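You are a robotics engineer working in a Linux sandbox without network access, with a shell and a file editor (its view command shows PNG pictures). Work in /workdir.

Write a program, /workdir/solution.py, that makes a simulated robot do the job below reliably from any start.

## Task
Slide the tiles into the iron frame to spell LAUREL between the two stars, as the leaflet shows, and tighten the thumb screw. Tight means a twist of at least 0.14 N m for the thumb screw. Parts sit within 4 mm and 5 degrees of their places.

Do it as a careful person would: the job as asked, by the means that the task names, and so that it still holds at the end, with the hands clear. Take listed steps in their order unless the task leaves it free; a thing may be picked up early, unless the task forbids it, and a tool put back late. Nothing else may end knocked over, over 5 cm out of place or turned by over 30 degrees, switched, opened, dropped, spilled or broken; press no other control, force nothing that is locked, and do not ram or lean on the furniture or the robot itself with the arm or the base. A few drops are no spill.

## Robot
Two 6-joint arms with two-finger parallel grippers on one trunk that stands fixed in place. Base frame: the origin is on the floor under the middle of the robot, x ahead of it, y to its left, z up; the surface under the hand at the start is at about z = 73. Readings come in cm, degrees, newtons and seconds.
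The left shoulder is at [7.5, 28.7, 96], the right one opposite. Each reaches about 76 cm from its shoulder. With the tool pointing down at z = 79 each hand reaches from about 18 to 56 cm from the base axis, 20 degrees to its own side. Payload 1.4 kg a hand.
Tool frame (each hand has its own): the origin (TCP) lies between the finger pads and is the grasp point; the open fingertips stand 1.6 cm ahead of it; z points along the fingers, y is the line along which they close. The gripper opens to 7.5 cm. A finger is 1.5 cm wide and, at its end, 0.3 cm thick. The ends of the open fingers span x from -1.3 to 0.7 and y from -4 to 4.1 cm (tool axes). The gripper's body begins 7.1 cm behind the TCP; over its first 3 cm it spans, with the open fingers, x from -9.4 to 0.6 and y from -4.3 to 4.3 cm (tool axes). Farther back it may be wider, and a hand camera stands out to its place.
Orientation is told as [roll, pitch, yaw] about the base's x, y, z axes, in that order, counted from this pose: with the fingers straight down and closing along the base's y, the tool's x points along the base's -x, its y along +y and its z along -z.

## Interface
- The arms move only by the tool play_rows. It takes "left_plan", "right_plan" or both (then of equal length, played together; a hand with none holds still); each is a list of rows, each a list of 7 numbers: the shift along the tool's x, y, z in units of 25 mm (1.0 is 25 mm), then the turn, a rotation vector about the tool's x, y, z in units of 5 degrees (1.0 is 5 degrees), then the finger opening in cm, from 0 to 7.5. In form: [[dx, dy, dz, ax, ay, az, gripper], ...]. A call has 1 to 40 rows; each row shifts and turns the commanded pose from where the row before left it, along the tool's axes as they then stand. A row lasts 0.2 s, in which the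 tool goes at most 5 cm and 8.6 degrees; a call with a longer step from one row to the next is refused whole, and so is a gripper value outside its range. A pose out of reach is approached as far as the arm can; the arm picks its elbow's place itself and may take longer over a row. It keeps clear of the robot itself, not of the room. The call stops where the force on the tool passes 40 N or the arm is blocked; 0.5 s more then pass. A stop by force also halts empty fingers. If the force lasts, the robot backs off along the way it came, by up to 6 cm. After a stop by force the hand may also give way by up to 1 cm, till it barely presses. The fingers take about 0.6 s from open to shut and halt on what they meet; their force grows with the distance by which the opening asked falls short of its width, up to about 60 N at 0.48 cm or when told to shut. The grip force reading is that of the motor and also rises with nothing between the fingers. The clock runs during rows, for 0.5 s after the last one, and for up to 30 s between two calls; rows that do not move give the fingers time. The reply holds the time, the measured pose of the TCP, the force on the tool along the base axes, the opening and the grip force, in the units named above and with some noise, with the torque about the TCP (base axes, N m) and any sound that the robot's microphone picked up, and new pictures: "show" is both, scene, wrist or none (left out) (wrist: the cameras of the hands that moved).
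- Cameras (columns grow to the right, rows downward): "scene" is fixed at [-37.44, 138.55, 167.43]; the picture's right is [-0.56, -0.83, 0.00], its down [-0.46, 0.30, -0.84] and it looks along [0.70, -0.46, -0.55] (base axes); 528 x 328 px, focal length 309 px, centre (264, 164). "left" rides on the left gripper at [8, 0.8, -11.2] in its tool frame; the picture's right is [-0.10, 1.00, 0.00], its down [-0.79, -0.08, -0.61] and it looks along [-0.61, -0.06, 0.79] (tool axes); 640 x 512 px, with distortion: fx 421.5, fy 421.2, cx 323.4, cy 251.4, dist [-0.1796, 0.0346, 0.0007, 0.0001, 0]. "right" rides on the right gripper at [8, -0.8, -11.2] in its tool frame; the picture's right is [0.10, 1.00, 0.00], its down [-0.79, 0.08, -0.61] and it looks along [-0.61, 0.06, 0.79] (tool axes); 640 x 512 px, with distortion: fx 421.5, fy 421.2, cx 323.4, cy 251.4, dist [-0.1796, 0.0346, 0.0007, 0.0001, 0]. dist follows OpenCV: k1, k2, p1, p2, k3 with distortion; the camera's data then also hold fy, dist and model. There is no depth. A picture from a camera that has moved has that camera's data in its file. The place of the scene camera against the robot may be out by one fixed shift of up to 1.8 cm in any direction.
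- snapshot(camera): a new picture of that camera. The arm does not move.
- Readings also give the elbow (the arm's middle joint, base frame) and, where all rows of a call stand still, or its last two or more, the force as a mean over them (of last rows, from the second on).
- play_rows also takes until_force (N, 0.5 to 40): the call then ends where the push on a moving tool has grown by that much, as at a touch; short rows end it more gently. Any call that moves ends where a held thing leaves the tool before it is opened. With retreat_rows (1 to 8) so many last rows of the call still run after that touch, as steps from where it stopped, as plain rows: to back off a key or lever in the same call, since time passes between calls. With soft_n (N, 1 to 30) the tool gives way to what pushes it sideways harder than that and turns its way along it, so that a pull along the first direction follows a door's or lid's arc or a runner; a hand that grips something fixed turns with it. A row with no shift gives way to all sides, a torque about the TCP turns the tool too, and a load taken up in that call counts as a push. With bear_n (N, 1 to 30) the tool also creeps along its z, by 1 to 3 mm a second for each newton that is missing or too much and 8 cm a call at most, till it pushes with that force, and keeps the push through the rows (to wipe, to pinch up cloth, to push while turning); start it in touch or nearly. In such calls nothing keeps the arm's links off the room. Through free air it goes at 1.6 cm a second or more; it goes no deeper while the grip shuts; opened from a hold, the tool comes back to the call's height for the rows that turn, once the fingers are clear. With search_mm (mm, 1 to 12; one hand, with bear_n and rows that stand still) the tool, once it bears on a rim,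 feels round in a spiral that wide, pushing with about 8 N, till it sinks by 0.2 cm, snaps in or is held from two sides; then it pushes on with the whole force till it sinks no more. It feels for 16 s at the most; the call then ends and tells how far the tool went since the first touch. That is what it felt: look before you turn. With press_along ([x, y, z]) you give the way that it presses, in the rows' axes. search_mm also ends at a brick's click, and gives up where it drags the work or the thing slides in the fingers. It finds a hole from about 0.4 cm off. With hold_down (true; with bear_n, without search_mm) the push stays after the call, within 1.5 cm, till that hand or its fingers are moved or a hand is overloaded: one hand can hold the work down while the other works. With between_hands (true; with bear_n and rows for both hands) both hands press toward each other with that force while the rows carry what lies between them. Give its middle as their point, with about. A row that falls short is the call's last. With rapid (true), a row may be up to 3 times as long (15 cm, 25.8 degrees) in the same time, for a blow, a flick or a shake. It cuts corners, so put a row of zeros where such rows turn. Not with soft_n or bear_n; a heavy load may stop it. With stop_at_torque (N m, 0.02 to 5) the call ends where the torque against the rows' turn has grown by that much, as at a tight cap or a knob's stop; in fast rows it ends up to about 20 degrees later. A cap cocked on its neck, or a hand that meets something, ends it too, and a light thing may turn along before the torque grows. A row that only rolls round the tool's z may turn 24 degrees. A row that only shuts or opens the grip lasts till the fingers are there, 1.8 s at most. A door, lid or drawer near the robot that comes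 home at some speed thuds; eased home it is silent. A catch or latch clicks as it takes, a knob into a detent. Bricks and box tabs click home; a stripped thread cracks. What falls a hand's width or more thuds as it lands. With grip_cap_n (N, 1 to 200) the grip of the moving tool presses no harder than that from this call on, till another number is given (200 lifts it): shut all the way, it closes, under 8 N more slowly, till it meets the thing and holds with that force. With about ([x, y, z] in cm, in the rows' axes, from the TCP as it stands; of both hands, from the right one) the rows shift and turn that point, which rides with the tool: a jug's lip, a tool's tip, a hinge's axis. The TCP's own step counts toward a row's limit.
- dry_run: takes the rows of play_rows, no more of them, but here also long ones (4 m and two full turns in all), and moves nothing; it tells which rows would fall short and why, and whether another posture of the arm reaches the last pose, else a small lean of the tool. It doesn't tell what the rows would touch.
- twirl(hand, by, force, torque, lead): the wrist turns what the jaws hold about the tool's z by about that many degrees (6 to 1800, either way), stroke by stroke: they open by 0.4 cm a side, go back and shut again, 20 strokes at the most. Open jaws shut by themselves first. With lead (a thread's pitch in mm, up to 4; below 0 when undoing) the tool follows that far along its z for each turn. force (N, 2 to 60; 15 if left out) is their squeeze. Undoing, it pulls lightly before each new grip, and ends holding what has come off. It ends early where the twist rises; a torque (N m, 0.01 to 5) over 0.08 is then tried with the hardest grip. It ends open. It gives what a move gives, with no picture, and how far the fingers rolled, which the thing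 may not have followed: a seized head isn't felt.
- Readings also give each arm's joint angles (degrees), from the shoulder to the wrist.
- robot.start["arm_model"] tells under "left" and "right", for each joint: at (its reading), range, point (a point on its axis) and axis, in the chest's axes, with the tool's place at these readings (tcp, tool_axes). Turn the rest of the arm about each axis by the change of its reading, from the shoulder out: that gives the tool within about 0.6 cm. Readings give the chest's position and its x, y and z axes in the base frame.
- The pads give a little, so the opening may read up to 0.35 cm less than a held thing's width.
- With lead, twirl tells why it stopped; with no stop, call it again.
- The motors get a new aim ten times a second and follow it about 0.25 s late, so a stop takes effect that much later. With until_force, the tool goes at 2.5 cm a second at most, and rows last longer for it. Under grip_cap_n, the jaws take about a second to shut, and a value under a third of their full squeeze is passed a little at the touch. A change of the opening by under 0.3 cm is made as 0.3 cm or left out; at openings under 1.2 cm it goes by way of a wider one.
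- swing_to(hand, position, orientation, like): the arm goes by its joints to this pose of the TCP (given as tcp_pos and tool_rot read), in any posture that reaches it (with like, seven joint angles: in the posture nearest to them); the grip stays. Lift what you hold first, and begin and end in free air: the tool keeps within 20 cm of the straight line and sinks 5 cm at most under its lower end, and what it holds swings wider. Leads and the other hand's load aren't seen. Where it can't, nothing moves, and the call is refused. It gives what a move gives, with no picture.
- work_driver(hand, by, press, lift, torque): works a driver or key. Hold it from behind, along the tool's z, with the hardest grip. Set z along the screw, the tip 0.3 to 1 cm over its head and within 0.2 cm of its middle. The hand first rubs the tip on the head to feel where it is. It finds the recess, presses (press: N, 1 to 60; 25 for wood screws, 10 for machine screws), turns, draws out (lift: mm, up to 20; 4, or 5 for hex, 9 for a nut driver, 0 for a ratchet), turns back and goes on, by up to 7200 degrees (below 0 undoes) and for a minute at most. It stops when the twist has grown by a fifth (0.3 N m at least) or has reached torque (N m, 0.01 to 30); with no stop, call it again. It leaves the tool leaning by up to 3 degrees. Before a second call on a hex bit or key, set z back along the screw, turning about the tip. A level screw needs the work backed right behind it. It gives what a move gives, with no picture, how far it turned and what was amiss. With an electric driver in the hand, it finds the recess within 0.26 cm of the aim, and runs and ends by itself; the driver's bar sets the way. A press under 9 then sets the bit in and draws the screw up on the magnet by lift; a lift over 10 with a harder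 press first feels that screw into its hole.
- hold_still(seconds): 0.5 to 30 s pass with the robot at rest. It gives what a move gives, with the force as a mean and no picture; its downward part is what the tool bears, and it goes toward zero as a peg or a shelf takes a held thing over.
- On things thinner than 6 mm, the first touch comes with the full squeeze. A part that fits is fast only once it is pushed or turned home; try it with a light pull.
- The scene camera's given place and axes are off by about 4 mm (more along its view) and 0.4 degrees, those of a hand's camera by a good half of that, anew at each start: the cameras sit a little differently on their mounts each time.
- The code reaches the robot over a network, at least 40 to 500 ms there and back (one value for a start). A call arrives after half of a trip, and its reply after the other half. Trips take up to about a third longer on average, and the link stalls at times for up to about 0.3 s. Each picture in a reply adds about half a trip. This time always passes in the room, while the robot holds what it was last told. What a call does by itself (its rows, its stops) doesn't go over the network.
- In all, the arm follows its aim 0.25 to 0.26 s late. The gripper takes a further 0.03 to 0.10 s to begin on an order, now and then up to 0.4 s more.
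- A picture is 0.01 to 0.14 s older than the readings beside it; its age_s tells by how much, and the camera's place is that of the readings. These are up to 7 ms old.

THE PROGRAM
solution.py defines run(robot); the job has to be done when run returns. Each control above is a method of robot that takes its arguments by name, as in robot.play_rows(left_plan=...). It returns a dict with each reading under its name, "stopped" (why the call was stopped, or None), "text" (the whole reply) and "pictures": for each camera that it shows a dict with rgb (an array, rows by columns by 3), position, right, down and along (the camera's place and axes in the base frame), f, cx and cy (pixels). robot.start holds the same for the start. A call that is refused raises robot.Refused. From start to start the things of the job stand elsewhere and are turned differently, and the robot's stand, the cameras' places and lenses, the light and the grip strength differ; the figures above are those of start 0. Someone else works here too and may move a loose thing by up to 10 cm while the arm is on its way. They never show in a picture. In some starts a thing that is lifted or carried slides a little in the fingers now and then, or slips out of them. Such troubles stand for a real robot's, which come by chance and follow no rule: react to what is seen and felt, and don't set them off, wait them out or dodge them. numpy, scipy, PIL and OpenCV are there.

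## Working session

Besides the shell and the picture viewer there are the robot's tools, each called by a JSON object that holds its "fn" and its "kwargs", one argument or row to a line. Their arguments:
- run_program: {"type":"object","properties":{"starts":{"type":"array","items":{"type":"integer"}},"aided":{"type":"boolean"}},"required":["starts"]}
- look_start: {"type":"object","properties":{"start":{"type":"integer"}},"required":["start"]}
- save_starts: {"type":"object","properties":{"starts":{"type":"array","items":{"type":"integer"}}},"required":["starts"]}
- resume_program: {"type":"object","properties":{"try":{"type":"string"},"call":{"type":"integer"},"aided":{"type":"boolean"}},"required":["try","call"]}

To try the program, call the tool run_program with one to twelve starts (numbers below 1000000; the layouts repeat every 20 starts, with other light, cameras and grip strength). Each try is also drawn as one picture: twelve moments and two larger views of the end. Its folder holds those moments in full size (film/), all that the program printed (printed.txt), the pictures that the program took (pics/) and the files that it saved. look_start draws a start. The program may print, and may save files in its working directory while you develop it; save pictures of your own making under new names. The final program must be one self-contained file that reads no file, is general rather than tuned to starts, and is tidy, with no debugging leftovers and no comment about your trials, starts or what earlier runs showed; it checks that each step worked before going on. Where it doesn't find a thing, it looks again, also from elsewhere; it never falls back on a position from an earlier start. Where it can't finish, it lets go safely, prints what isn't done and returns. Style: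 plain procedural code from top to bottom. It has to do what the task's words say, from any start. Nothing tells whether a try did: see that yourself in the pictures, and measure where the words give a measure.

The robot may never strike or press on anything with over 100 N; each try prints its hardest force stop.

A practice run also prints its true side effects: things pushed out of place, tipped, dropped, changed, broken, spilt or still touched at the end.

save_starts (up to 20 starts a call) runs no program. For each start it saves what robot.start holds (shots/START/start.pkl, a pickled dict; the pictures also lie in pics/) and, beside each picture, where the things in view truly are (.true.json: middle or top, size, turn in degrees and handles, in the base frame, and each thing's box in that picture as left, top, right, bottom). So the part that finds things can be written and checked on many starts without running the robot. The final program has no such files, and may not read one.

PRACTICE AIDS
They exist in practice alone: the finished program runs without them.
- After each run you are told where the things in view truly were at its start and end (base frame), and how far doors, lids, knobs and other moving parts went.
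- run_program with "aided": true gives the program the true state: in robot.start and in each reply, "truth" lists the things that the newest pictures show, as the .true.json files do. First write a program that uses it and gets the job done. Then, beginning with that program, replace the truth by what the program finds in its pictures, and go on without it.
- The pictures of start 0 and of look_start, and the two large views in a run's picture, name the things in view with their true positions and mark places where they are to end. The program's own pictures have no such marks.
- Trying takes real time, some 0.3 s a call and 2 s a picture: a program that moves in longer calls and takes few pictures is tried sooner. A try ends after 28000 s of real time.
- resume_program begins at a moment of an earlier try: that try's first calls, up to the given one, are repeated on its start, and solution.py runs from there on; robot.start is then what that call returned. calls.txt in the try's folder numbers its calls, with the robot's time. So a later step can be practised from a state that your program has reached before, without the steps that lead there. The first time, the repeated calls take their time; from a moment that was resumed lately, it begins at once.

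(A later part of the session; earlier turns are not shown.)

```bash
cd /workdir/dev && cat p4_job.py tail.py resume.py; cat /tmp/common.py /tmp/x.py; cat anom.sh site.sh
```

```text
# ---------------------------------------------------------------- looking round

class Stuck(Exception):
    """The job cannot go on."""


def take_arm(job, hand):
    """The arm of this hand, once the other one is out of its way."""
    park(job["left" if hand == "right" else "right"])
    return job[hand]


def apart(a, b):
    return np.linalg.norm((a[0] - b[0])[:2])


def forget_tile(job, pose):
    job["tiles"] = [tile for tile in job["tiles"] if apart(tile[1], pose) > 2.5]


def note_tile(job, letter, pose):
    forget_tile(job, pose)
    job["tiles"].append((letter, pose))


def home_of(index):
    return CHANNEL_LENGTH - (index + 0.5) * TILE_WIDTH


def loose_tiles(job, letter):
    """The known tiles with this letter that are not yet at home in the frame."""
    def at_home(pose):
        (x, y, _), R = seen_from(job["frame"], pose)
        return abs(x) < 1.5 and R[0, 0] > 0.98 and any(SIGN[k] == letter and abs(y - home_of(k)) < 2.5
                                                       for k in range(job["placed"]))
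    return [pose for name, pose in job["tiles"] if name == letter and not at_home(pose)]


def level(arm, view, up):
    """Take this direction of the view for the vertical, which tells how the arm's readings lean."""
    arm.update(bend=turn(np.cross(unit(up), UP)) @ arm["bend"], levelled=True)
    take_readings(arm, arm["reply"])
    view["pose"] = chain(arm["pose"], arm["mount"])


def scan(job, arm):
    """Note all that this hand's camera sees."""
    view = look(arm)
    tiles = find_tiles(view)
    if len(tiles) > 1 and not arm["levelled"]:
        level(arm, view, np.median([pose[1][:, 2] for _, pose in tiles], axis=0))
        tiles = find_tiles(view)
    for tile in tiles:
        note_tile(job, *tile)
    place = spot_screw(view)
    if place is not None and find_screw(view, place):
        job["screw"] = at(*place)
    if arm["hand"] == "right":
        job["frame"] = find_frame(view) or job["frame"]


def view_of(arm, x, y):
    """A pose from which the camera sees this place and its surroundings below the fingertips."""
    poses = [chain(at(x, y, TABLE + 3, pitch=-pitch), at(-5, 0, 20)) for pitch in (10, 15, 20, 25, 30)]
    return next((pose for pose in poses if in_reach(arm, pose)), None)


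def search(job, what, found, near=None):
    """Look over the table from one place after another, beginning near a given pose, until found()."""
    places = [(x, side * y) for x, y in ((50, 22), (46, 10), (60, 28), (34, 8), (44, 40), (60, 8), (32, 28))
              for side in (1, -1)]
    if near:
        places = [near[0][:2]] + sorted(places, key=lambda place: np.linalg.norm(near[0][:2] - place))
    for x, y in places:
        if found():
            return
        hand = "left" if y > 4 else "right"
        pose = view_of(job[hand], x, y)
        if pose:
            arm = take_arm(job, hand)
            arm["grip"] = WIDE
            travel(arm, pose, CLEAR, pace=4)
            scan(job, arm)
    if not found():
        raise Stuck(what + " is nowhere to be seen")


def measure_frame(job, view, tile):
    """Bring the frame's pose up to date from a close picture with this tile before it. True if it shows the frame."""
    hide(view, tile, [[x * TILE_LENGTH, y * TILE_WIDTH, z] for x in (-0.5, 0.5) for y in (-0.5, 0.5)
                      for z in (0, -TILE_THICKNESS)], 2)
    frame = fit_frame(view, job["frame"], 24) or find_frame(view)
    job["frame"] = frame or job["frame"]
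    return frame is not None


def measure_tile(view, letter, guess):
    """The pose of the tile with this letter that lies at the guess or near it, or None."""
    tile = read_tile(view, guess, 30)
    if tile and tile[0] == letter:
        return tile[1]
    poses = [pose for name, pose in find_tiles(view) if name == letter and apart(pose, guess) < 3]
    return poses[0] if poses else None


# ---------------------------------------------------------------- tiles

def tile_grasps(flips=(0,)):
    """Poses of the hand on a tile. Leaning the fingers forward lets the arm reach farther."""
    return [chain(at(yaw=flip), at(-0.8, 0, 0.15 - TILE_THICKNESS, pitch=-lean))
            for lean in (22, 28, 34, 12, 0, -12) for flip in flips]


def backed_off(pose, by=3.5):
    return chain(pose, at(z=by))


def can_take(arm, tile, grasp):
    return in_reach(arm, chain(tile, grasp), backed_off(chain(tile, grasp)))


def grasp_for_frame(job, tile):
    """A grasp with which the right hand can take this tile and set it into the frame, or None."""
    bay = chain(job["frame"], at(0, 3, TILE_THICKNESS, pitch=NOSE_DOWN))
    return next((grasp for grasp in tile_grasps() if can_take(job["right"], tile, grasp)
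                 and in_reach(job["right"], chain(bay, grasp))), None)


def is_seated(job, tile):
    """Whether the tile lies upright on the floor of the bay."""
    (x, y, z), R = seen_from(job["frame"], tile)
    rises_by = z + np.abs(R[2, :2]) @ [TILE_LENGTH / 2, TILE_WIDTH / 2] - TILE_THICKNESS
    return abs(x) < 0.6 and 1.5 < y < BAY_LENGTH and R[0, 0] > 0.99 and rises_by < 0.28


def hover_over(job, arm, letter, tile, grasp):
    """Bring the open hand over the tile and give its pose as seen from there, or None."""
    forget_tile(job, tile)
    arm["grip"] = TILE_WIDTH + 2
    travel(arm, backed_off(chain(tile, grasp)), CLEAR)
    view = look(arm)
    seen = measure_tile(view, letter, tile)
    if seen and tilt_of(seen[1]) < 2:
        level(arm, view, seen[1][:, 2] + UP)
        seen = measure_tile(view, letter, seen)
    if seen is None:
        search(job, f"the {letter} tile", lambda: loose_tiles(job, letter), near=tile)
        return None
    note_tile(job, letter, seen)
    if arm["hand"] == "right" and apart(seen, chain(job["frame"], at(y=3))) < 3:
        measure_frame(job, view, seen)
    return seen


def pick_tile(job, arm, letter, tile, grasp):
    """Take the tile below the hand and lift it. Gives its pose in the hand, or None."""
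    move(arm, backed_off(chain(tile, grasp), 1.8), chain(tile, grasp), pace=1.0)
    for _ in range(3):
        tile = measure_tile(look(arm), letter, tile)
        if tile is None:
            break
        miss = tile[1].T @ (arm["pose"][0] - chain(tile, grasp)[0])
        if abs(miss[0]) < 0.5 and abs(miss[1]) < 0.4 and abs(miss[2]) < 0.15:
            break
        move(arm, chain(tile, grasp), pace=1.0, touching=True)
    if tile is not None:
        set_grip(arm, 0, grip_cap_n=TILE_SQUEEZE)
        if abs(arm["width"] - TILE_WIDTH) < 0.45 and rise(arm, max(1.2, CARRY - arm["pose"][0][2])):
            lifted = measure_tile(look(arm), letter, chain(arm["pose"], undo(grasp)))
            if lifted and np.linalg.norm(seen_from(lifted, arm["pose"])[0] - grasp[0]) < 1.5:
                forget_tile(job, tile)
                return seen_from(arm["pose"], lifted)
    return None


def lost_tile(job, arm, letter):
    """Withdraw from a tile that is not held as it should be, and find where it lies now."""
    where = arm["pose"]
    set_down(arm)
    job["tiles"] = [tile for tile in job["tiles"] if tile[0] != letter or apart(tile[1], where) > 6]
    known = len(loose_tiles(job, letter))
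    search(job, f"the {letter} tile", lambda: len(loose_tiles(job, letter)) > known, near=where)


def plan_relay(job, tile):
    """A hand, a grasp and a pose on the free table from which the right hand can go on with the tile."""
    others = [pose for _, pose in job["tiles"] if apart(pose, tile) > 1] + [job["screw"]] * bool(job["screw"])
    spots = [at(job["frame"][0][0] - 13.5, y, TABLE + TILE_THICKNESS, yaw=yaw)
             for y in (0, -9, 9) for yaw in (0, 45, -45, 90, -90)]
    spots = [spot for spot in spots if all(apart(spot, other) > 8.5 for other in others)]
    for hand in ("left", "right") if tile[0][1] > 0 else ("right", "left"):
        for grasp in tile_grasps(flips=(0, 180)):
            if can_take(job[hand], tile, grasp):
                for spot in spots:
                    if can_take(job[hand], spot, grasp) and grasp_for_frame(job, spot):
                        return hand, grasp, spot
    raise Stuck("a tile lies out of reach")


def relay_tile(job, letter, tile):
    """Move a tile that is too far or the wrong way round to the free table in front of the frame."""
    hand, grasp, spot = plan_relay(job, tile)
    arm = take_arm(job, hand)
    tile = hover_over(job, arm, letter, tile, grasp)
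    if tile is None:
        return
    held = pick_tile(job, arm, letter, tile, grasp)
    if held:
        goal = chain(spot, undo(held))
        if travel(arm, shifted(goal, 1.2 * UP), CARRY, pace=2.5):
            move(arm, shifted(goal, -0.5 * UP), pace=0.5, touching=True)
            note_tile(job, letter, chain(arm["pose"], held))
            return let_go(arm)
    lost_tile(job, arm, letter)


def seat_tile(job, arm, letter, held):
    """Set the held tile into the open bay: far end first, up against the far wall, then level.

    Gives the tile's pose after letting go, or None if it did not get that far.
    """
    room = min(BAY_LENGTH, home_of(job["placed"]) + TILE_WIDTH / 2 - 0.5)
    y = room - TILE_WIDTH / 2 - 0.65

    def hand_at(x, z, pitch):
        far_edge = at(TILE_LENGTH / 2, 0, -TILE_THICKNESS)
        return chain(job["frame"], at(TILE_LENGTH / 2 + x, y, z, pitch=pitch), undo(far_edge), undo(held))

    if not travel(arm, hand_at(-0.35, 2.0, NOSE_DOWN), CARRY, pace=2.5):
        return None
    for height in (1.0, 1.0, 1.0, 1.0):
        view = look(arm)
        tile = measure_tile(view, letter, chain(arm["pose"], held))
        if tile is None or not measure_frame(job, view, tile):
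            return None
        held = seen_from(arm["pose"], tile)
        miss = hand_at(-0.35, height, NOSE_DOWN)[0] - arm["pose"][0]
        if np.abs(miss[:2]).max() < 0.2 and abs(miss[2]) < 0.5:
            break
        if not move(arm, hand_at(-0.35, height, NOSE_DOWN), pace=0.8):
            return None
    move(arm, hand_at(-0.35, -0.3, NOSE_DOWN), hand_at(0.4, -0.3, NOSE_DOWN), hand_at(0.4, -0.3, 0),
         pace=0.4, touching=True)
    set_grip(arm, PUSH_OPENING)
    view = look(arm)
    tile = measure_tile(view, letter, chain(job["frame"], at(0, y, TILE_THICKNESS)))
    return tile if tile and measure_frame(job, view, tile) else None


def pusher(frame, y, height, lean):
    """The hand's pose with the right fingertip here in the channel and the left one above the tiles."""
    return chain(frame, at(-1.0, y, height, roll=17, pitch=-lean), at(y=PUSH_OPENING / 2))


def pushing_tip(arm, frame):
    return seen_from(frame, chain(arm["pose"], at(y=-arm["width"] / 2)))[0]


def plan_push(job, hands, start, end):
    """The first of these hands, with its lean, that can push from start to end without stretching."""
    for elbow in (58, 45, 30):
        for hand in hands:
            for lean in (22, 28, 34):
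                if in_reach(job[hand], *(pusher(job["frame"], y, 0, lean) for y in (start, end)), elbow=elbow):
                    return hand, lean
    raise Stuck("the channel is out of reach")


def measure_channel(view, frame, letter, low, expected, high):
    """The frame, its floor set by the tile with this letter, and the tile's place along it or None."""
    frame = fit_frame(view, frame, 36) or frame
    y = tile_in_channel(view, frame, letter, low, high)
    tile = measure_tile(view, letter, chain(frame, at(0, y or expected, TILE_THICKNESS)))
    if tile is None:
        return frame, y
    x, y, z = seen_from(frame, tile)[0]
    return chain(frame, at(x, 0, z - TILE_THICKNESS)), y


def push_home(job, index, y, in_sight):
    """Slide the tile that is this far along the channel up to the others. Gives how far it got."""
    arm, frame, letter, home = job["right"], job["frame"], SIGN[index], home_of(index)
    half, stalls = TILE_WIDTH / 2, 0
    while stalls < 4:
        side, way = y - half, home + 1.5 - y
        end = side + way / np.ceil(way / 8.5)
        hand, lean = plan_push(job, (arm["hand"], "left", "right"), side, end)
        pushing = in_sight and hand == arm["hand"]
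        arm = take_arm(job, hand)
        arm["grip"] = PUSH_OPENING
        if pushing:
            _, tip, height = pushing_tip(arm, frame)
            if height > 0.6 or not -1.2 < tip - side < 0.15:
                tip = side - 0.7
                travel(arm, pusher(frame, tip, 0.2, lean), frame[0][2] + 2, pace=1.0)
            else:
                move(arm, pusher(frame, tip, 0.2, lean), pace=1.0, touching=True)
            move(arm, pusher(frame, end, 0.2, lean), pace=0.8, touching=True, until_force=10)
        else:
            travel(arm, pusher(frame, side - 0.7, 2.0 + stalls, lean), CLEAR)
        expected = np.clip(pushing_tip(arm, frame)[1] + half, y, home)
        frame, seen = measure_channel(look(arm), frame, letter, y - 1.5, expected, home + 1)
        in_sight = seen is not None
        stalls += not in_sight or (pushing and seen < y + 0.5)
        y = seen or y
        if pushing and in_sight and end > home - half + 1 and y > home - 0.6:
            break
    move(arm, shifted(arm["pose"], -0.7 * frame[1][:, 1]), pace=1.0, touching=True)
    return y


def insert_tile(job, letter):
    """One go at the next tile, from wherever it lies. True once it is at home."""
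    search(job, f"the {letter} tile", lambda: loose_tiles(job, letter))
    tile = min(loose_tiles(job, letter), key=lambda pose: (not is_seated(job, pose),
                                                          grasp_for_frame(job, pose) is None, -pose[0][0]))
    grasp = grasp_for_frame(job, tile)
    if grasp is None:
        relay_tile(job, letter, tile)
        return False
    arm = take_arm(job, "right")
    tile = hover_over(job, arm, letter, tile, grasp)
    if tile is None:
        return False
    held = pick_tile(job, arm, letter, tile, grasp)
    tile = held and seat_tile(job, arm, letter, held)
    if not (tile and is_seated(job, tile)):
        lost_tile(job, arm, letter)
        return False
    y = push_home(job, job["placed"], seen_from(job["frame"], tile)[0][1], in_sight=True)
    if y > home_of(job["placed"]) - 1.5:
        return True
    if y + TILE_WIDTH / 2 > BAY_LENGTH + 0.3:
        raise Stuck(f"the {letter} tile jams in the channel")
    note_tile(job, letter, chain(job["frame"], at(0, y, TILE_THICKNESS)))
    return False


# ================================================================ development harness
import pickle as _pickle, time as _time, sys as _sys, traceback as _tb
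np.set_printoptions(precision=2, suppress=True, linewidth=200)
_LOG = dict(views=[], n=0, t=0, truth=None)
def _f(pose): return 'None' if not pose else '(%.2f %.2f %.2f | %.1f %.1f %.1f)' % (*pose[0], *angles_of(pose[1]))
def _say(*a): print('[%d %.0fs]' % (_LOG['n'], _LOG['t']), *a)
class _Proxy:
    def __init__(s, r): s._r = r; s.start = r.start; s.Refused = r.Refused
    def __getattr__(s, name):
        def call(**k):
            _LOG['n'] += 1
            if _LOG['n'] > _LOG.get('limit', 9999): raise KeyError('limit')
            try: r = getattr(s._r, name)(**k)
            except s.Refused as e:
                _say('REFUSED', name, e); raise
            _LOG['t'] = r.get('t', _LOG['t']); _LOG['last'] = r
            _LOG.setdefault('calls', []).append((_LOG['n'], name, k, {a: b for a, b in r.items() if a != 'pictures'}))
            if r.get('truth'): _LOG['truth'] = r['truth']
            extra = [l for l in r['text'].split('\n') if not l.startswith(('left_', 'right_', 'chest', 't:', 'truth', 'pictures', 'right joints', 'left joints', 'stopped'))]
            if r.get('stopped') or 'out of reach' in r['text'] or name in ('twirl',) or any('sound' in l or 'heard' in l for l in extra) or _LOG['n'] < 0: _say('REPLY', name, r.get('stopped'), ' / '.join(extra)[:500])
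            return r
        return call
_look = look
def look(arm):
    v = _look(arm)
    _LOG['views'].append(dict(n=_LOG['n'], hand=arm['hand'], pose=arm['pose'], tint=arm['tint'], mount=arm['mount'], width=arm['width'], by=_sys._getframe(1).f_code.co_name,
        lens={k: x for k, x in _LOG['last']['pictures'][arm['hand']].items() if k != 'rgb'}, truth=_LOG['truth'], frame=_LOG.get('job', {}).get('frame'), fits=[]))
    return v
_fit = fit
def fit(view, guess, shape, search=10, slack=5.0):
    r = _fit(view, guess, shape, search, slack)
    if _LOG['views']: _LOG['views'][-1]['fits'].append((shape.__name__, guess, search, slack, r))
    return r
def _trace(name, show):
    f = globals()[name]
    def g(*a, **k):
        r = f(*a, **k)
        t = show(r, *a, **k)
        if t: _say(name, t)
        return r
    globals()[name] = g
def _rel(p): return _f(seen_from(_LOG['job']['frame'], p)) if p else 'None'
def _lastfit(): 
    f = _LOG['views'][-1]['fits']; return ' '.join('%s:%.2f/%d' % (x[0][0], x[4][1], x[4][2]) for x in f[-4:])
def _mt(r, view, letter, guess):
    arm = _LOG['job'][_LOG['views'][-1]['hand']]
    return '%s %s hand-in-tile %s in-frame %s w %.2f F %s %s' % (_LOG['views'][-1]['by'], letter, _f(r and seen_from(r, arm['pose'])), _rel(r), arm['width'], arm['reply'][arm['hand'] + '_wrist_force'], _lastfit())
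_trace('measure_tile', _mt)
_trace('measure_frame', lambda r, job, view, tile: None if r else 'FAILED ' + _lastfit())
_trace('measure_channel', lambda r, view, frame, letter, low, expected, high: '%s y %s exp %.2f tip %s frame %s %s' % (_LOG['views'][-1]['hand'], r[1] and round(r[1], 2), expected, pushing_tip(_LOG['job'][_LOG['views'][-1]['hand']], r[0]), _f(r[0]), _lastfit()))
_trace('calibrate_camera', lambda r, arm: '%s %s %s' % (r, arm['mount'][0], arm['tint']))
_trace('scan', lambda r, job, arm: '%s bend %s tiles %s frame %s screw %s' % (arm['hand'], np.degrees(turn_of(arm['bend'])), ' '.join('%s(%.1f %.1f %.1f %.0f)' % (l, *p[0], angles_of(p[1])[2]) for l, p in job['tiles']), _f(job['frame']), job['screw'] and job['screw'][0]))
_trace('insert_tile', lambda r, job, letter: '%s -> %s' % (letter, r))
def tr(name='thumb screw'):
    return ' '.join('T%s t%s y%s' % (t['centre'], t['tilt'], t['yaw']) for t in (_LOG['truth'] or []) if t['name'] == name)
def _ax(s): return 'None' if not s else '%s tilt %.0f head %.0f' % (s[0], tilt_of(s[1]), np.degrees(np.arctan2(s[1][1, 2], s[1][0, 2])))
_trace('measure_site', lambda r, arm, site: 'tip %s held %s hole %s Fz %s %s %s' % (r, _f(site['held']), site['hole'][0][:2], arm['reply']['right_wrist_force'][2], _lastfit(), tr()))
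_trace('find_screw', lambda r, view, near, votes=0.0: '%s %s %s %s' % (_ax(r), '' if np.isscalar(votes) else ' '.join('%s:%.2f' % (SCREW_POSES[i][:2], votes[i]) for i in np.argsort(-votes)[:4]), _lastfit(), tr()))
_trace('fit_screw', lambda r, view, guess, search, slack, held=False: _LOG['views'][-1]['by'] not in ('measure_site', 'scan', 'study_screw') and '%s %s in hand %s w %.2f %s %s' % (_LOG['views'][-1]['by'], _ax(r), r and '%s %s' % (seen_from(_LOG['job']['right']['pose'], r)[0], np.round(screw_angles(seen_from(_LOG['job']['right']['pose'], r)))), _LOG['job']['right']['width'], _lastfit(), tr()))
_trace('cheapest_pose', lambda r, job, place, cost: '%s cost %.0f' % (_f(r), cost(r)))
_trace('grip_screw', lambda r, arm, screw, grasp: 'w %.2f grip %s' % (arm['width'], arm['reply']['right_grip_force']))
_trace('spin', lambda r, arm, point, by, step=6, **k: '%.0f %s yaw %.0f torque %s F %s %s' % (by, r, angles_of(arm['pose'][1])[2], arm['reply']['right_torque'], arm['reply']['right_wrist_force'], tr()))
for _n in ('sink_tip', 'start_screw', 'tighten_screw', 'fasten_screw'): _trace(_n, lambda r, *a: '-> %s' % r)
_fasten = fasten_screw
def fasten_screw(job):
    if not _LOG.get('saved'):
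        _LOG['saved'] = 1; _say('SAVED')
        _pickle.dump({k: ({a: b for a, b in v.items() if a != 'robot'} if k in ('left', 'right') else v) for k, v in job.items()}, open('job.pkl', 'wb'))
    return _fasten(job)
_lost = lost_tile
def lost_tile(job, arm, letter):
    _say('LOST', letter, 'w', arm['width']); return _lost(job, arm, letter)
_LOG['moves'] = []
_move = move
def move(arm, *poses, **k):
    q0, lag = arm['q'], arm['lag'].copy()
    r = _move(arm, *poses, **k)
    qt = inverse(arm, tcp_for(arm, poses[-1]), arm['q'])[0]; qc = inverse(arm, arm['aim'], arm['q'])[0]
    _LOG['moves'].append(dict(n=_LOG['n'], hand=arm['hand'], by=_sys._getframe(1).f_code.co_name, q0=q0, qt=qt, qc=qc, q=arm['q'], lag=lag, k=k, goal=poses[-1], pose=arm['pose'], F=arm['reply'][arm['hand'] + '_wrist_force'], done=r))
    return r
_prepare = prepare
def prepare(job):
    _LOG['job'] = job; return _prepare(job)
_run = run
def run(robot):
    try:
        (globals().get('experiment') or _run)(_Proxy(robot))
    except KeyError as e:
        print('KeyError', e, '' if 'limit' in str(e) else _tb.format_exc())
    except Exception:
        print('EXCEPTION', _tb.format_exc())
    _say('END')
    _pickle.dump(_LOG['moves'], open('moves.pkl', 'wb'))
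    _pickle.dump(_LOG['calls'], open('calls.pkl', 'wb'))
    _pickle.dump(_LOG['views'], open('views.pkl', 'wb'))
def resumed(robot, run):
    job = _pickle.load(open('/workdir/runs/%s/job.pkl' % run, 'rb'))
    for h in ('left', 'right'):
        job[h].setdefault('tint', np.array({'0': [1.04, 1, .96], '1': [1.02, 1, .98], '12': [1.07, 1.02, .91]}.get(run.split('start')[1], [1, 1, 1]))); job[h]['robot'] = robot; job[h]['adrift'] = False; take_readings(job[h], robot.start)
    _LOG['job'] = job
    return job
def say_text(r):
    print('   ', ' / '.join(l for l in r['text'].split('\n') if not l.startswith(('left_', 'chest', 'truth', 'pictures', 'right_elbow', 'right_joint', 'right joints')))[:700])
def save(job, **more):
    _pickle.dump({k: ({a: b for a, b in v.items() if a != 'robot'} if k in ('left', 'right') else v) for k, v in dict(job, **more).items()}, open('job.pkl', 'wb'))
def which(robot):
    y = [t['centre'][1] for t in robot.start['truth'] if t['name'] == 'iron frame']
    return {6: 0, 11: 1, 1: 12}[min((6, 11, 1), key=lambda c: abs(c - y[0]))]
def experiment(robot):
    st = which(robot)
    job = resumed(robot, '014_start%d' % st)
    job['screw'] = at(65.5, {0: 6, 1: 11, 12: 1}[st] - 25.3, 76); job['spins_free'] = False
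    arm = take_arm(job, "right")
    held = pick_screw(job, arm, study_screw(job, arm))
    last = home_of(len(SIGN) - 1)
    site = dict(held=held, star=chain(job["frame"], at(0, last, TILE_THICKNESS)), hole=at(*HOLE - [0, last, TILE_THICKNESS]))
    aloft, hover = (-1.1, -1.4, 1.9), (-0.5, -0.7, 1.1)
    if not travel(arm, over_hole(arm, site, aloft), CARRY, pace=2.0): return
    for _ in range(8):
        if measure_site(arm, site) is None: return
        move(arm, over_hole(arm, site, aloft), over_hole(arm, site, hover), pace=0.6)
        sink_tip(arm, site)
        if not move(arm, shifted(arm["pose"], 1.2 * UP), over_hole(arm, site, aloft), pace=0.6, touching=True): return
#!/bin/bash
for d in "$@"; do echo "== $d"; grep -E "LOST|-> False|REPLY|REFUSED|FAILED|EXCEPTION|Not done|calibrate_camera False|None" $d/printed.txt | grep -v "torque grew" | cut -c1-${W:-210}; done
#!/bin/bash
grep -E "measure_site|sink_tip|start_screw|REPLY|EXC" $1/printed.txt | sed -E 's/ [0-9]+s\] measure_site tip//; s/held \(([^|]*)\|([^)]*)\)/h(\1|\2)/; s/ s:[0-9.]+\/[0-9]+ T/ T/; s/hole \[[^]]*\]//; s/ y-?[0-9.]+$//' | cut -c1-150
```

```bash
cd /workdir && ls runs | tail -12 && dev/site.sh runs/033_* | head -120
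```

```text
025_start12
026_start12
027_start12
028_start0
029_start12
030_start12
031_start0
032_start22
032_start27
032_start29
032_start35
033_start1
[11 [-1.68 -1.53  1.73] h(0.51 0.03 0.38 | -0.0 37.0 0.0)  Fz -1.3 s:0.91/85 T[46.4, -5.3, 78.1] t1
[13 [-0.71 -0.57  0.73] h(0.53 0.03 0.33 | -0.2 37.4 0.0)  Fz -0.1 s:0.95/88 T[46.6, -4.0, 77.1] t1
[15 [-0.41 -0.13  0.35] h(0.53 0.03 0.34 | 0.1 37.3 0.0)  Fz 0.7 s:0.84/78 T[46.6, -3.5, 76.7] t1
[17 [-0.25  0.08  0.44] h(0.53 0.02 0.33 | 0.4 37.0 0.0)  Fz -0.5 s:0.88/83 T[46.7, -3.2, 76.8] t1
[19 [0.   0.11 0.39] h(0.54 0.03 0.33 | 0.6 37.1 0.0)  Fz 0.2 s:0.82/76 T[46.9, -3.0, 76.7] t1
[21 [-0.19  0.08  0.14] h(0.53 0.03 0.33 | 0.2 37.3 0.0)  Fz 0.2 s:0.83/77 T[46.8, -3.1, 76.4] t0
[23 [ 0.05  0.01 -0.11] h(0.57 0.03 0.21 | -0.6 36.7 0.0)  Fz 2.1 s:0.83/77 T[46.9, -3.1, 76.2] t0
[23 547s] sink_tip -> True
[25 [-1.55 -1.13  1.75] h(0.52 0.02 0.31 | -0.9 37.4 -0.0)  Fz -0.8 s:0.88/82 T[46.2, -4.8, 78.0] t0
[27 [-0.67 -0.91  0.82] h(0.53 0.02 0.30 | -0.8 36.8 0.0)  Fz 1.4 s:0.89/83 T[46.7, -4.3, 77.2] t1
[29 [-0.33 -0.13  0.52] h(0.55 0.03 0.25 | -0.3 36.6 0.0)  Fz -0.3 s:0.84/78 T[46.6, -3.5, 76.9] t1
[31 [-0.2  -0.12  0.27] h(0.51 0.02 0.32 | -0.3 37.1 0.0)  Fz -1.0 s:0.82/75 T[46.8, -3.3, 76.6] t1
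[33 [0.04 0.08 0.39] h(0.52 0.03 0.31 | -0.2 37.0 0.0)  Fz -1.2 s:0.81/75 T[46.9, -3.0, 76.7] t1
[35 [0.03 0.15 0.26] h(0.56 0.03 0.24 | 0.0 36.6 0.0)  Fz -0.2 s:0.81/75 T[46.8, -3.0, 76.6] t1
[37 [0.06 0.03 0.03] h(0.47 0.02 0.29 | -2.0 37.9 -0.0)  Fz 0.0 s:0.87/81 T[46.9, -3.1, 76.4] t2
[39 [ 0.22  0.08 -0.14] h(0.54 0.02 0.14 | -0.9 37.0 0.0)  Fz 1.6 s:0.88/82 T[46.9, -3.1, 76.2] t0
[39 559s] sink_tip -> True
[41 [-1.64 -1.38  1.64] h(0.48 0.02 0.25 | -1.0 37.9 -0.0)  Fz -1.8 s:0.91/85 T[46.2, -5.1, 78.0] t0
[43 [-0.82 -0.86  0.98] h(0.49 0.03 0.24 | -1.1 37.3 0.0)  Fz 0.9 s:0.94/87 T[46.6, -4.3, 77.3] t1
[45 [-0.39 -0.01  0.46] h(0.50 0.02 0.20 | -0.3 37.0 0.0)  Fz -0.3 s:0.84/78 T[46.4, -3.4, 76.8] t1
[47 [-0.21 -0.03  0.32] h(0.48 0.02 0.24 | -0.8 37.5 -0.0)  Fz 0.0 s:0.78/73 T[46.7, -3.3, 76.6] t1
[49 [-0.01 -0.    0.44] h(0.48 0.03 0.25 | -0.4 37.4 0.0)  Fz 0.3 s:0.86/80 T[46.8, -3.1, 76.8] t1
[51 [ 0.04 -0.01  0.11] h(0.50 0.02 0.21 | -0.9 37.1 0.0)  Fz 0.4 s:0.72/68 T[46.8, -3.1, 76.5] t1
[53 [ 0.07  0.03 -0.11] h(0.52 0.03 0.18 | -0.9 37.6 -0.0)  Fz 1.2 s:0.80/75 T[46.8, -3.1, 76.2] t0
[53 570s] sink_tip -> True
[55 [-1.37 -1.27  1.51] h(0.47 0.02 0.25 | -1.1 37.9 -0.0)  Fz -1.1 s:0.89/84 T[46.4, -4.9, 77.8] t0
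[57 [-0.63 -1.05  1.09] h(0.48 0.03 0.25 | -1.3 37.7 -0.0)  Fz 0.1 s:0.89/84 T[46.9, -4.3, 77.4] t1
[59 [-0.29 -0.06  0.49] h(0.48 0.03 0.25 | -0.6 37.8 -0.0)  Fz -0.4 s:0.83/77 T[46.6, -3.4, 76.8] t1
[61 [-0.27  0.11  0.26] h(0.50 0.02 0.21 | -0.7 37.5 -0.0)  Fz -0.1 s:0.75/70 T[46.5, -3.2, 76.6] t0
[63 [0.21 0.22 0.34] h(0.49 0.03 0.24 | -0.4 37.7 -0.0)  Fz 0.1 s:0.77/72 T[46.8, -2.9, 76.7] t1
[63 579s] sink_tip -> False
[65 [-1.4  -1.46  1.64] h(0.48 0.02 0.24 | -1.0 37.8 -0.0)  Fz -1.3 s:0.87/81 T[46.4, -5.1, 78.0] t1
[67 [-0.72 -1.1   1.07] h(0.48 0.03 0.25 | -1.3 37.7 -0.0)  Fz -0.1 s:0.88/83 T[46.8, -4.4, 77.4] t1
[69 [-0.12  0.03  0.45] h(0.49 0.03 0.23 | -0.8 37.8 -0.0)  Fz 0.7 s:0.88/82 T[46.7, -3.2, 76.8] t1
[71 [-0.11  0.04  0.32] h(0.51 0.02 0.20 | -0.4 37.7 -0.0)  Fz -0.1 s:0.86/80 T[46.7, -3.2, 76.7] t1
[73 [-0.26  0.02  0.11] h(0.47 0.02 0.26 | -0.9 38.1 -0.0)  Fz 0.6 s:0.85/79 T[46.6, -3.2, 76.4] t0
[75 [ 0.12  0.04 -0.13] h(0.60 0.03 -0.00 | -0.5 37.4 -0.0)  Fz 0.6 s:0.73/68 T[46.9, -3.1, 76.2] t0
[75 589s] sink_tip -> True
[77 [-1.38 -1.44  1.72] h(0.54 0.03 0.09 | -0.9 38.1 -0.0)  Fz -1.9 s:0.85/80 T[46.5, -5.0, 78.0] t1
[79 [-0.76 -0.87  1.12] h(0.54 0.03 0.10 | -1.0 37.7 -0.0)  Fz 0.6 s:0.88/83 T[46.7, -4.2, 77.4] t1
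[81 [-0.17 -0.1   0.54] h(0.53 0.03 0.11 | -1.0 38.2 -0.0)  Fz 0.3 s:0.88/82 T[46.7, -3.3, 76.8] t1
[83 [ 0.07 -0.09  0.44] h(0.54 0.03 0.10 | -0.9 38.0 -0.0)  Fz -0.1 s:0.90/84 T[46.9, -3.1, 76.7] t1
[85 [ 0.1  -0.03  0.42] h(0.54 0.03 0.10 | -0.7 37.8 -0.0)  Fz 0.0 s:0.88/83 T[46.9, -3.1, 76.7] t1
[87 [0.29 0.06 0.28] h(0.53 0.02 0.13 | -0.8 38.2 -0.0)  Fz 0.4 s:0.85/79 T[47.1, -2.9, 76.6] t1
[89 [0.28 0.07 0.22] h(0.51 0.02 0.15 | -0.7 38.5 -0.0)  Fz 2.0 s:0.88/83 T[47.1, -2.9, 76.5] t1
[91 [0.42 0.05 0.26] h(0.52 0.03 0.13 | -0.9 38.1 -0.0)  Fz 2.4 s:0.89/83 T[47.3, -2.8, 76.5] t1
[93 [0.48 0.09 0.23] h(0.51 0.03 0.15 | -0.6 38.3 -0.0)  Fz 1.6 s:0.92/87 T[47.3, -2.7, 76.5] t1
[95 [0.39 0.07 0.26] h(0.48 0.02 0.20 | -0.8 38.5 -0.0)  Fz 3.4 s:0.87/80 T[47.3, -2.7, 76.5] t1
[95 604s] sink_tip -> False
[97 [-1.26 -1.46  1.52] h(0.54 0.03 0.10 | -0.8 37.9 -0.0)  Fz -2.5 s:0.90/85 T[46.6, -5.0, 77.9] t1
[99 [-0.67 -0.99  1.13] h(0.55 0.03 0.09 | -0.9 37.8 -0.0)  Fz 1.4 s:0.89/83 T[46.8, -4.3, 77.4] t1
[101 [-0.38  0.05  0.41] h(0.58 0.03 0.02 | -0.7 37.1 0.0)  Fz 0.3 s:0.85/79 T[46.4, -3.3, 76.7] t1
[103 [0.06 0.05 0.57] h(0.50 0.02 0.16 | -0.8 38.0 -0.0)  Fz -0.2 s:0.92/86 T[46.9, -3.0, 76.8] t1
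[105 [0.04 0.07 0.45] h(0.52 0.02 0.13 | -0.6 38.2 -0.0)  Fz 0.4 s:0.89/82 T[46.9, -3.0, 76.7] t1
[107 [0.23 0.09 0.19] h(0.57 0.02 0.05 | -0.7 37.8 -0.0)  Fz 0.2 s:0.91/85 T[46.9, -3.0, 76.5] t1
[109 [0.19 0.08 0.22] h(0.53 0.02 0.11 | -0.6 37.8 -0.0)  Fz 0.6 s:0.82/75 T[46.9, -3.0, 76.5] t1
[111 [0.24 0.07 0.23] h(0.52 0.02 0.13 | -0.5 38.1 -0.0)  Fz 0.7 s:0.89/83 T[47.0, -2.9, 76.5] t1
[113 [0.52 0.11 0.18] h(0.55 0.03 0.08 | -0.8 37.9 -0.0)  Fz 4.1 s:0.81/77 T[47.1, -2.8, 76.5] t1
[115 [0.48 0.09 0.22] h(0.55 0.03 0.10 | -0.5 38.1 -0.0)  Fz 4.3 s:0.86/82 T[47.2, -2.8, 76.5] t1
[115 618s] sink_tip -> False
[117 [-1.33 -1.31  1.76] h(0.53 0.03 0.11 | -0.8 37.9 -0.0)  Fz -2.3 s:0.89/84 T[46.4, -4.9, 78.1] t1
[119 [-0.61 -0.93  0.96] h(0.56 0.03 0.07 | -1.0 37.6 -0.0)  Fz -0.6 s:0.87/82 T[46.8, -4.2, 77.3] t1
[121 [-0.24 -0.07  0.61] h(0.56 0.03 0.07 | -0.6 37.7 -0.0)  Fz 0.6 s:0.87/82 T[46.7, -3.3, 76.9] t1
[123 [-0.11 -0.06  0.33] h(0.57 0.03 0.05 | -0.5 37.5 0.0)  Fz -0.2 s:0.88/83 T[46.8, -3.3, 76.6] t1
[125 [-0.1   0.03  0.33] h(0.57 0.03 0.05 | -0.4 37.6 -0.0)  Fz -0.6 s:0.84/78 T[46.7, -3.2, 76.7] t1
[127 [ 0.35 -0.03  0.16] h(0.59 0.02 0.02 | -1.6 33.3 0.1)  Fz -0.1 s:0.89/81 T[47.0, -3.0, 76.5] t5
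[127 628s] sink_tip -> False
```

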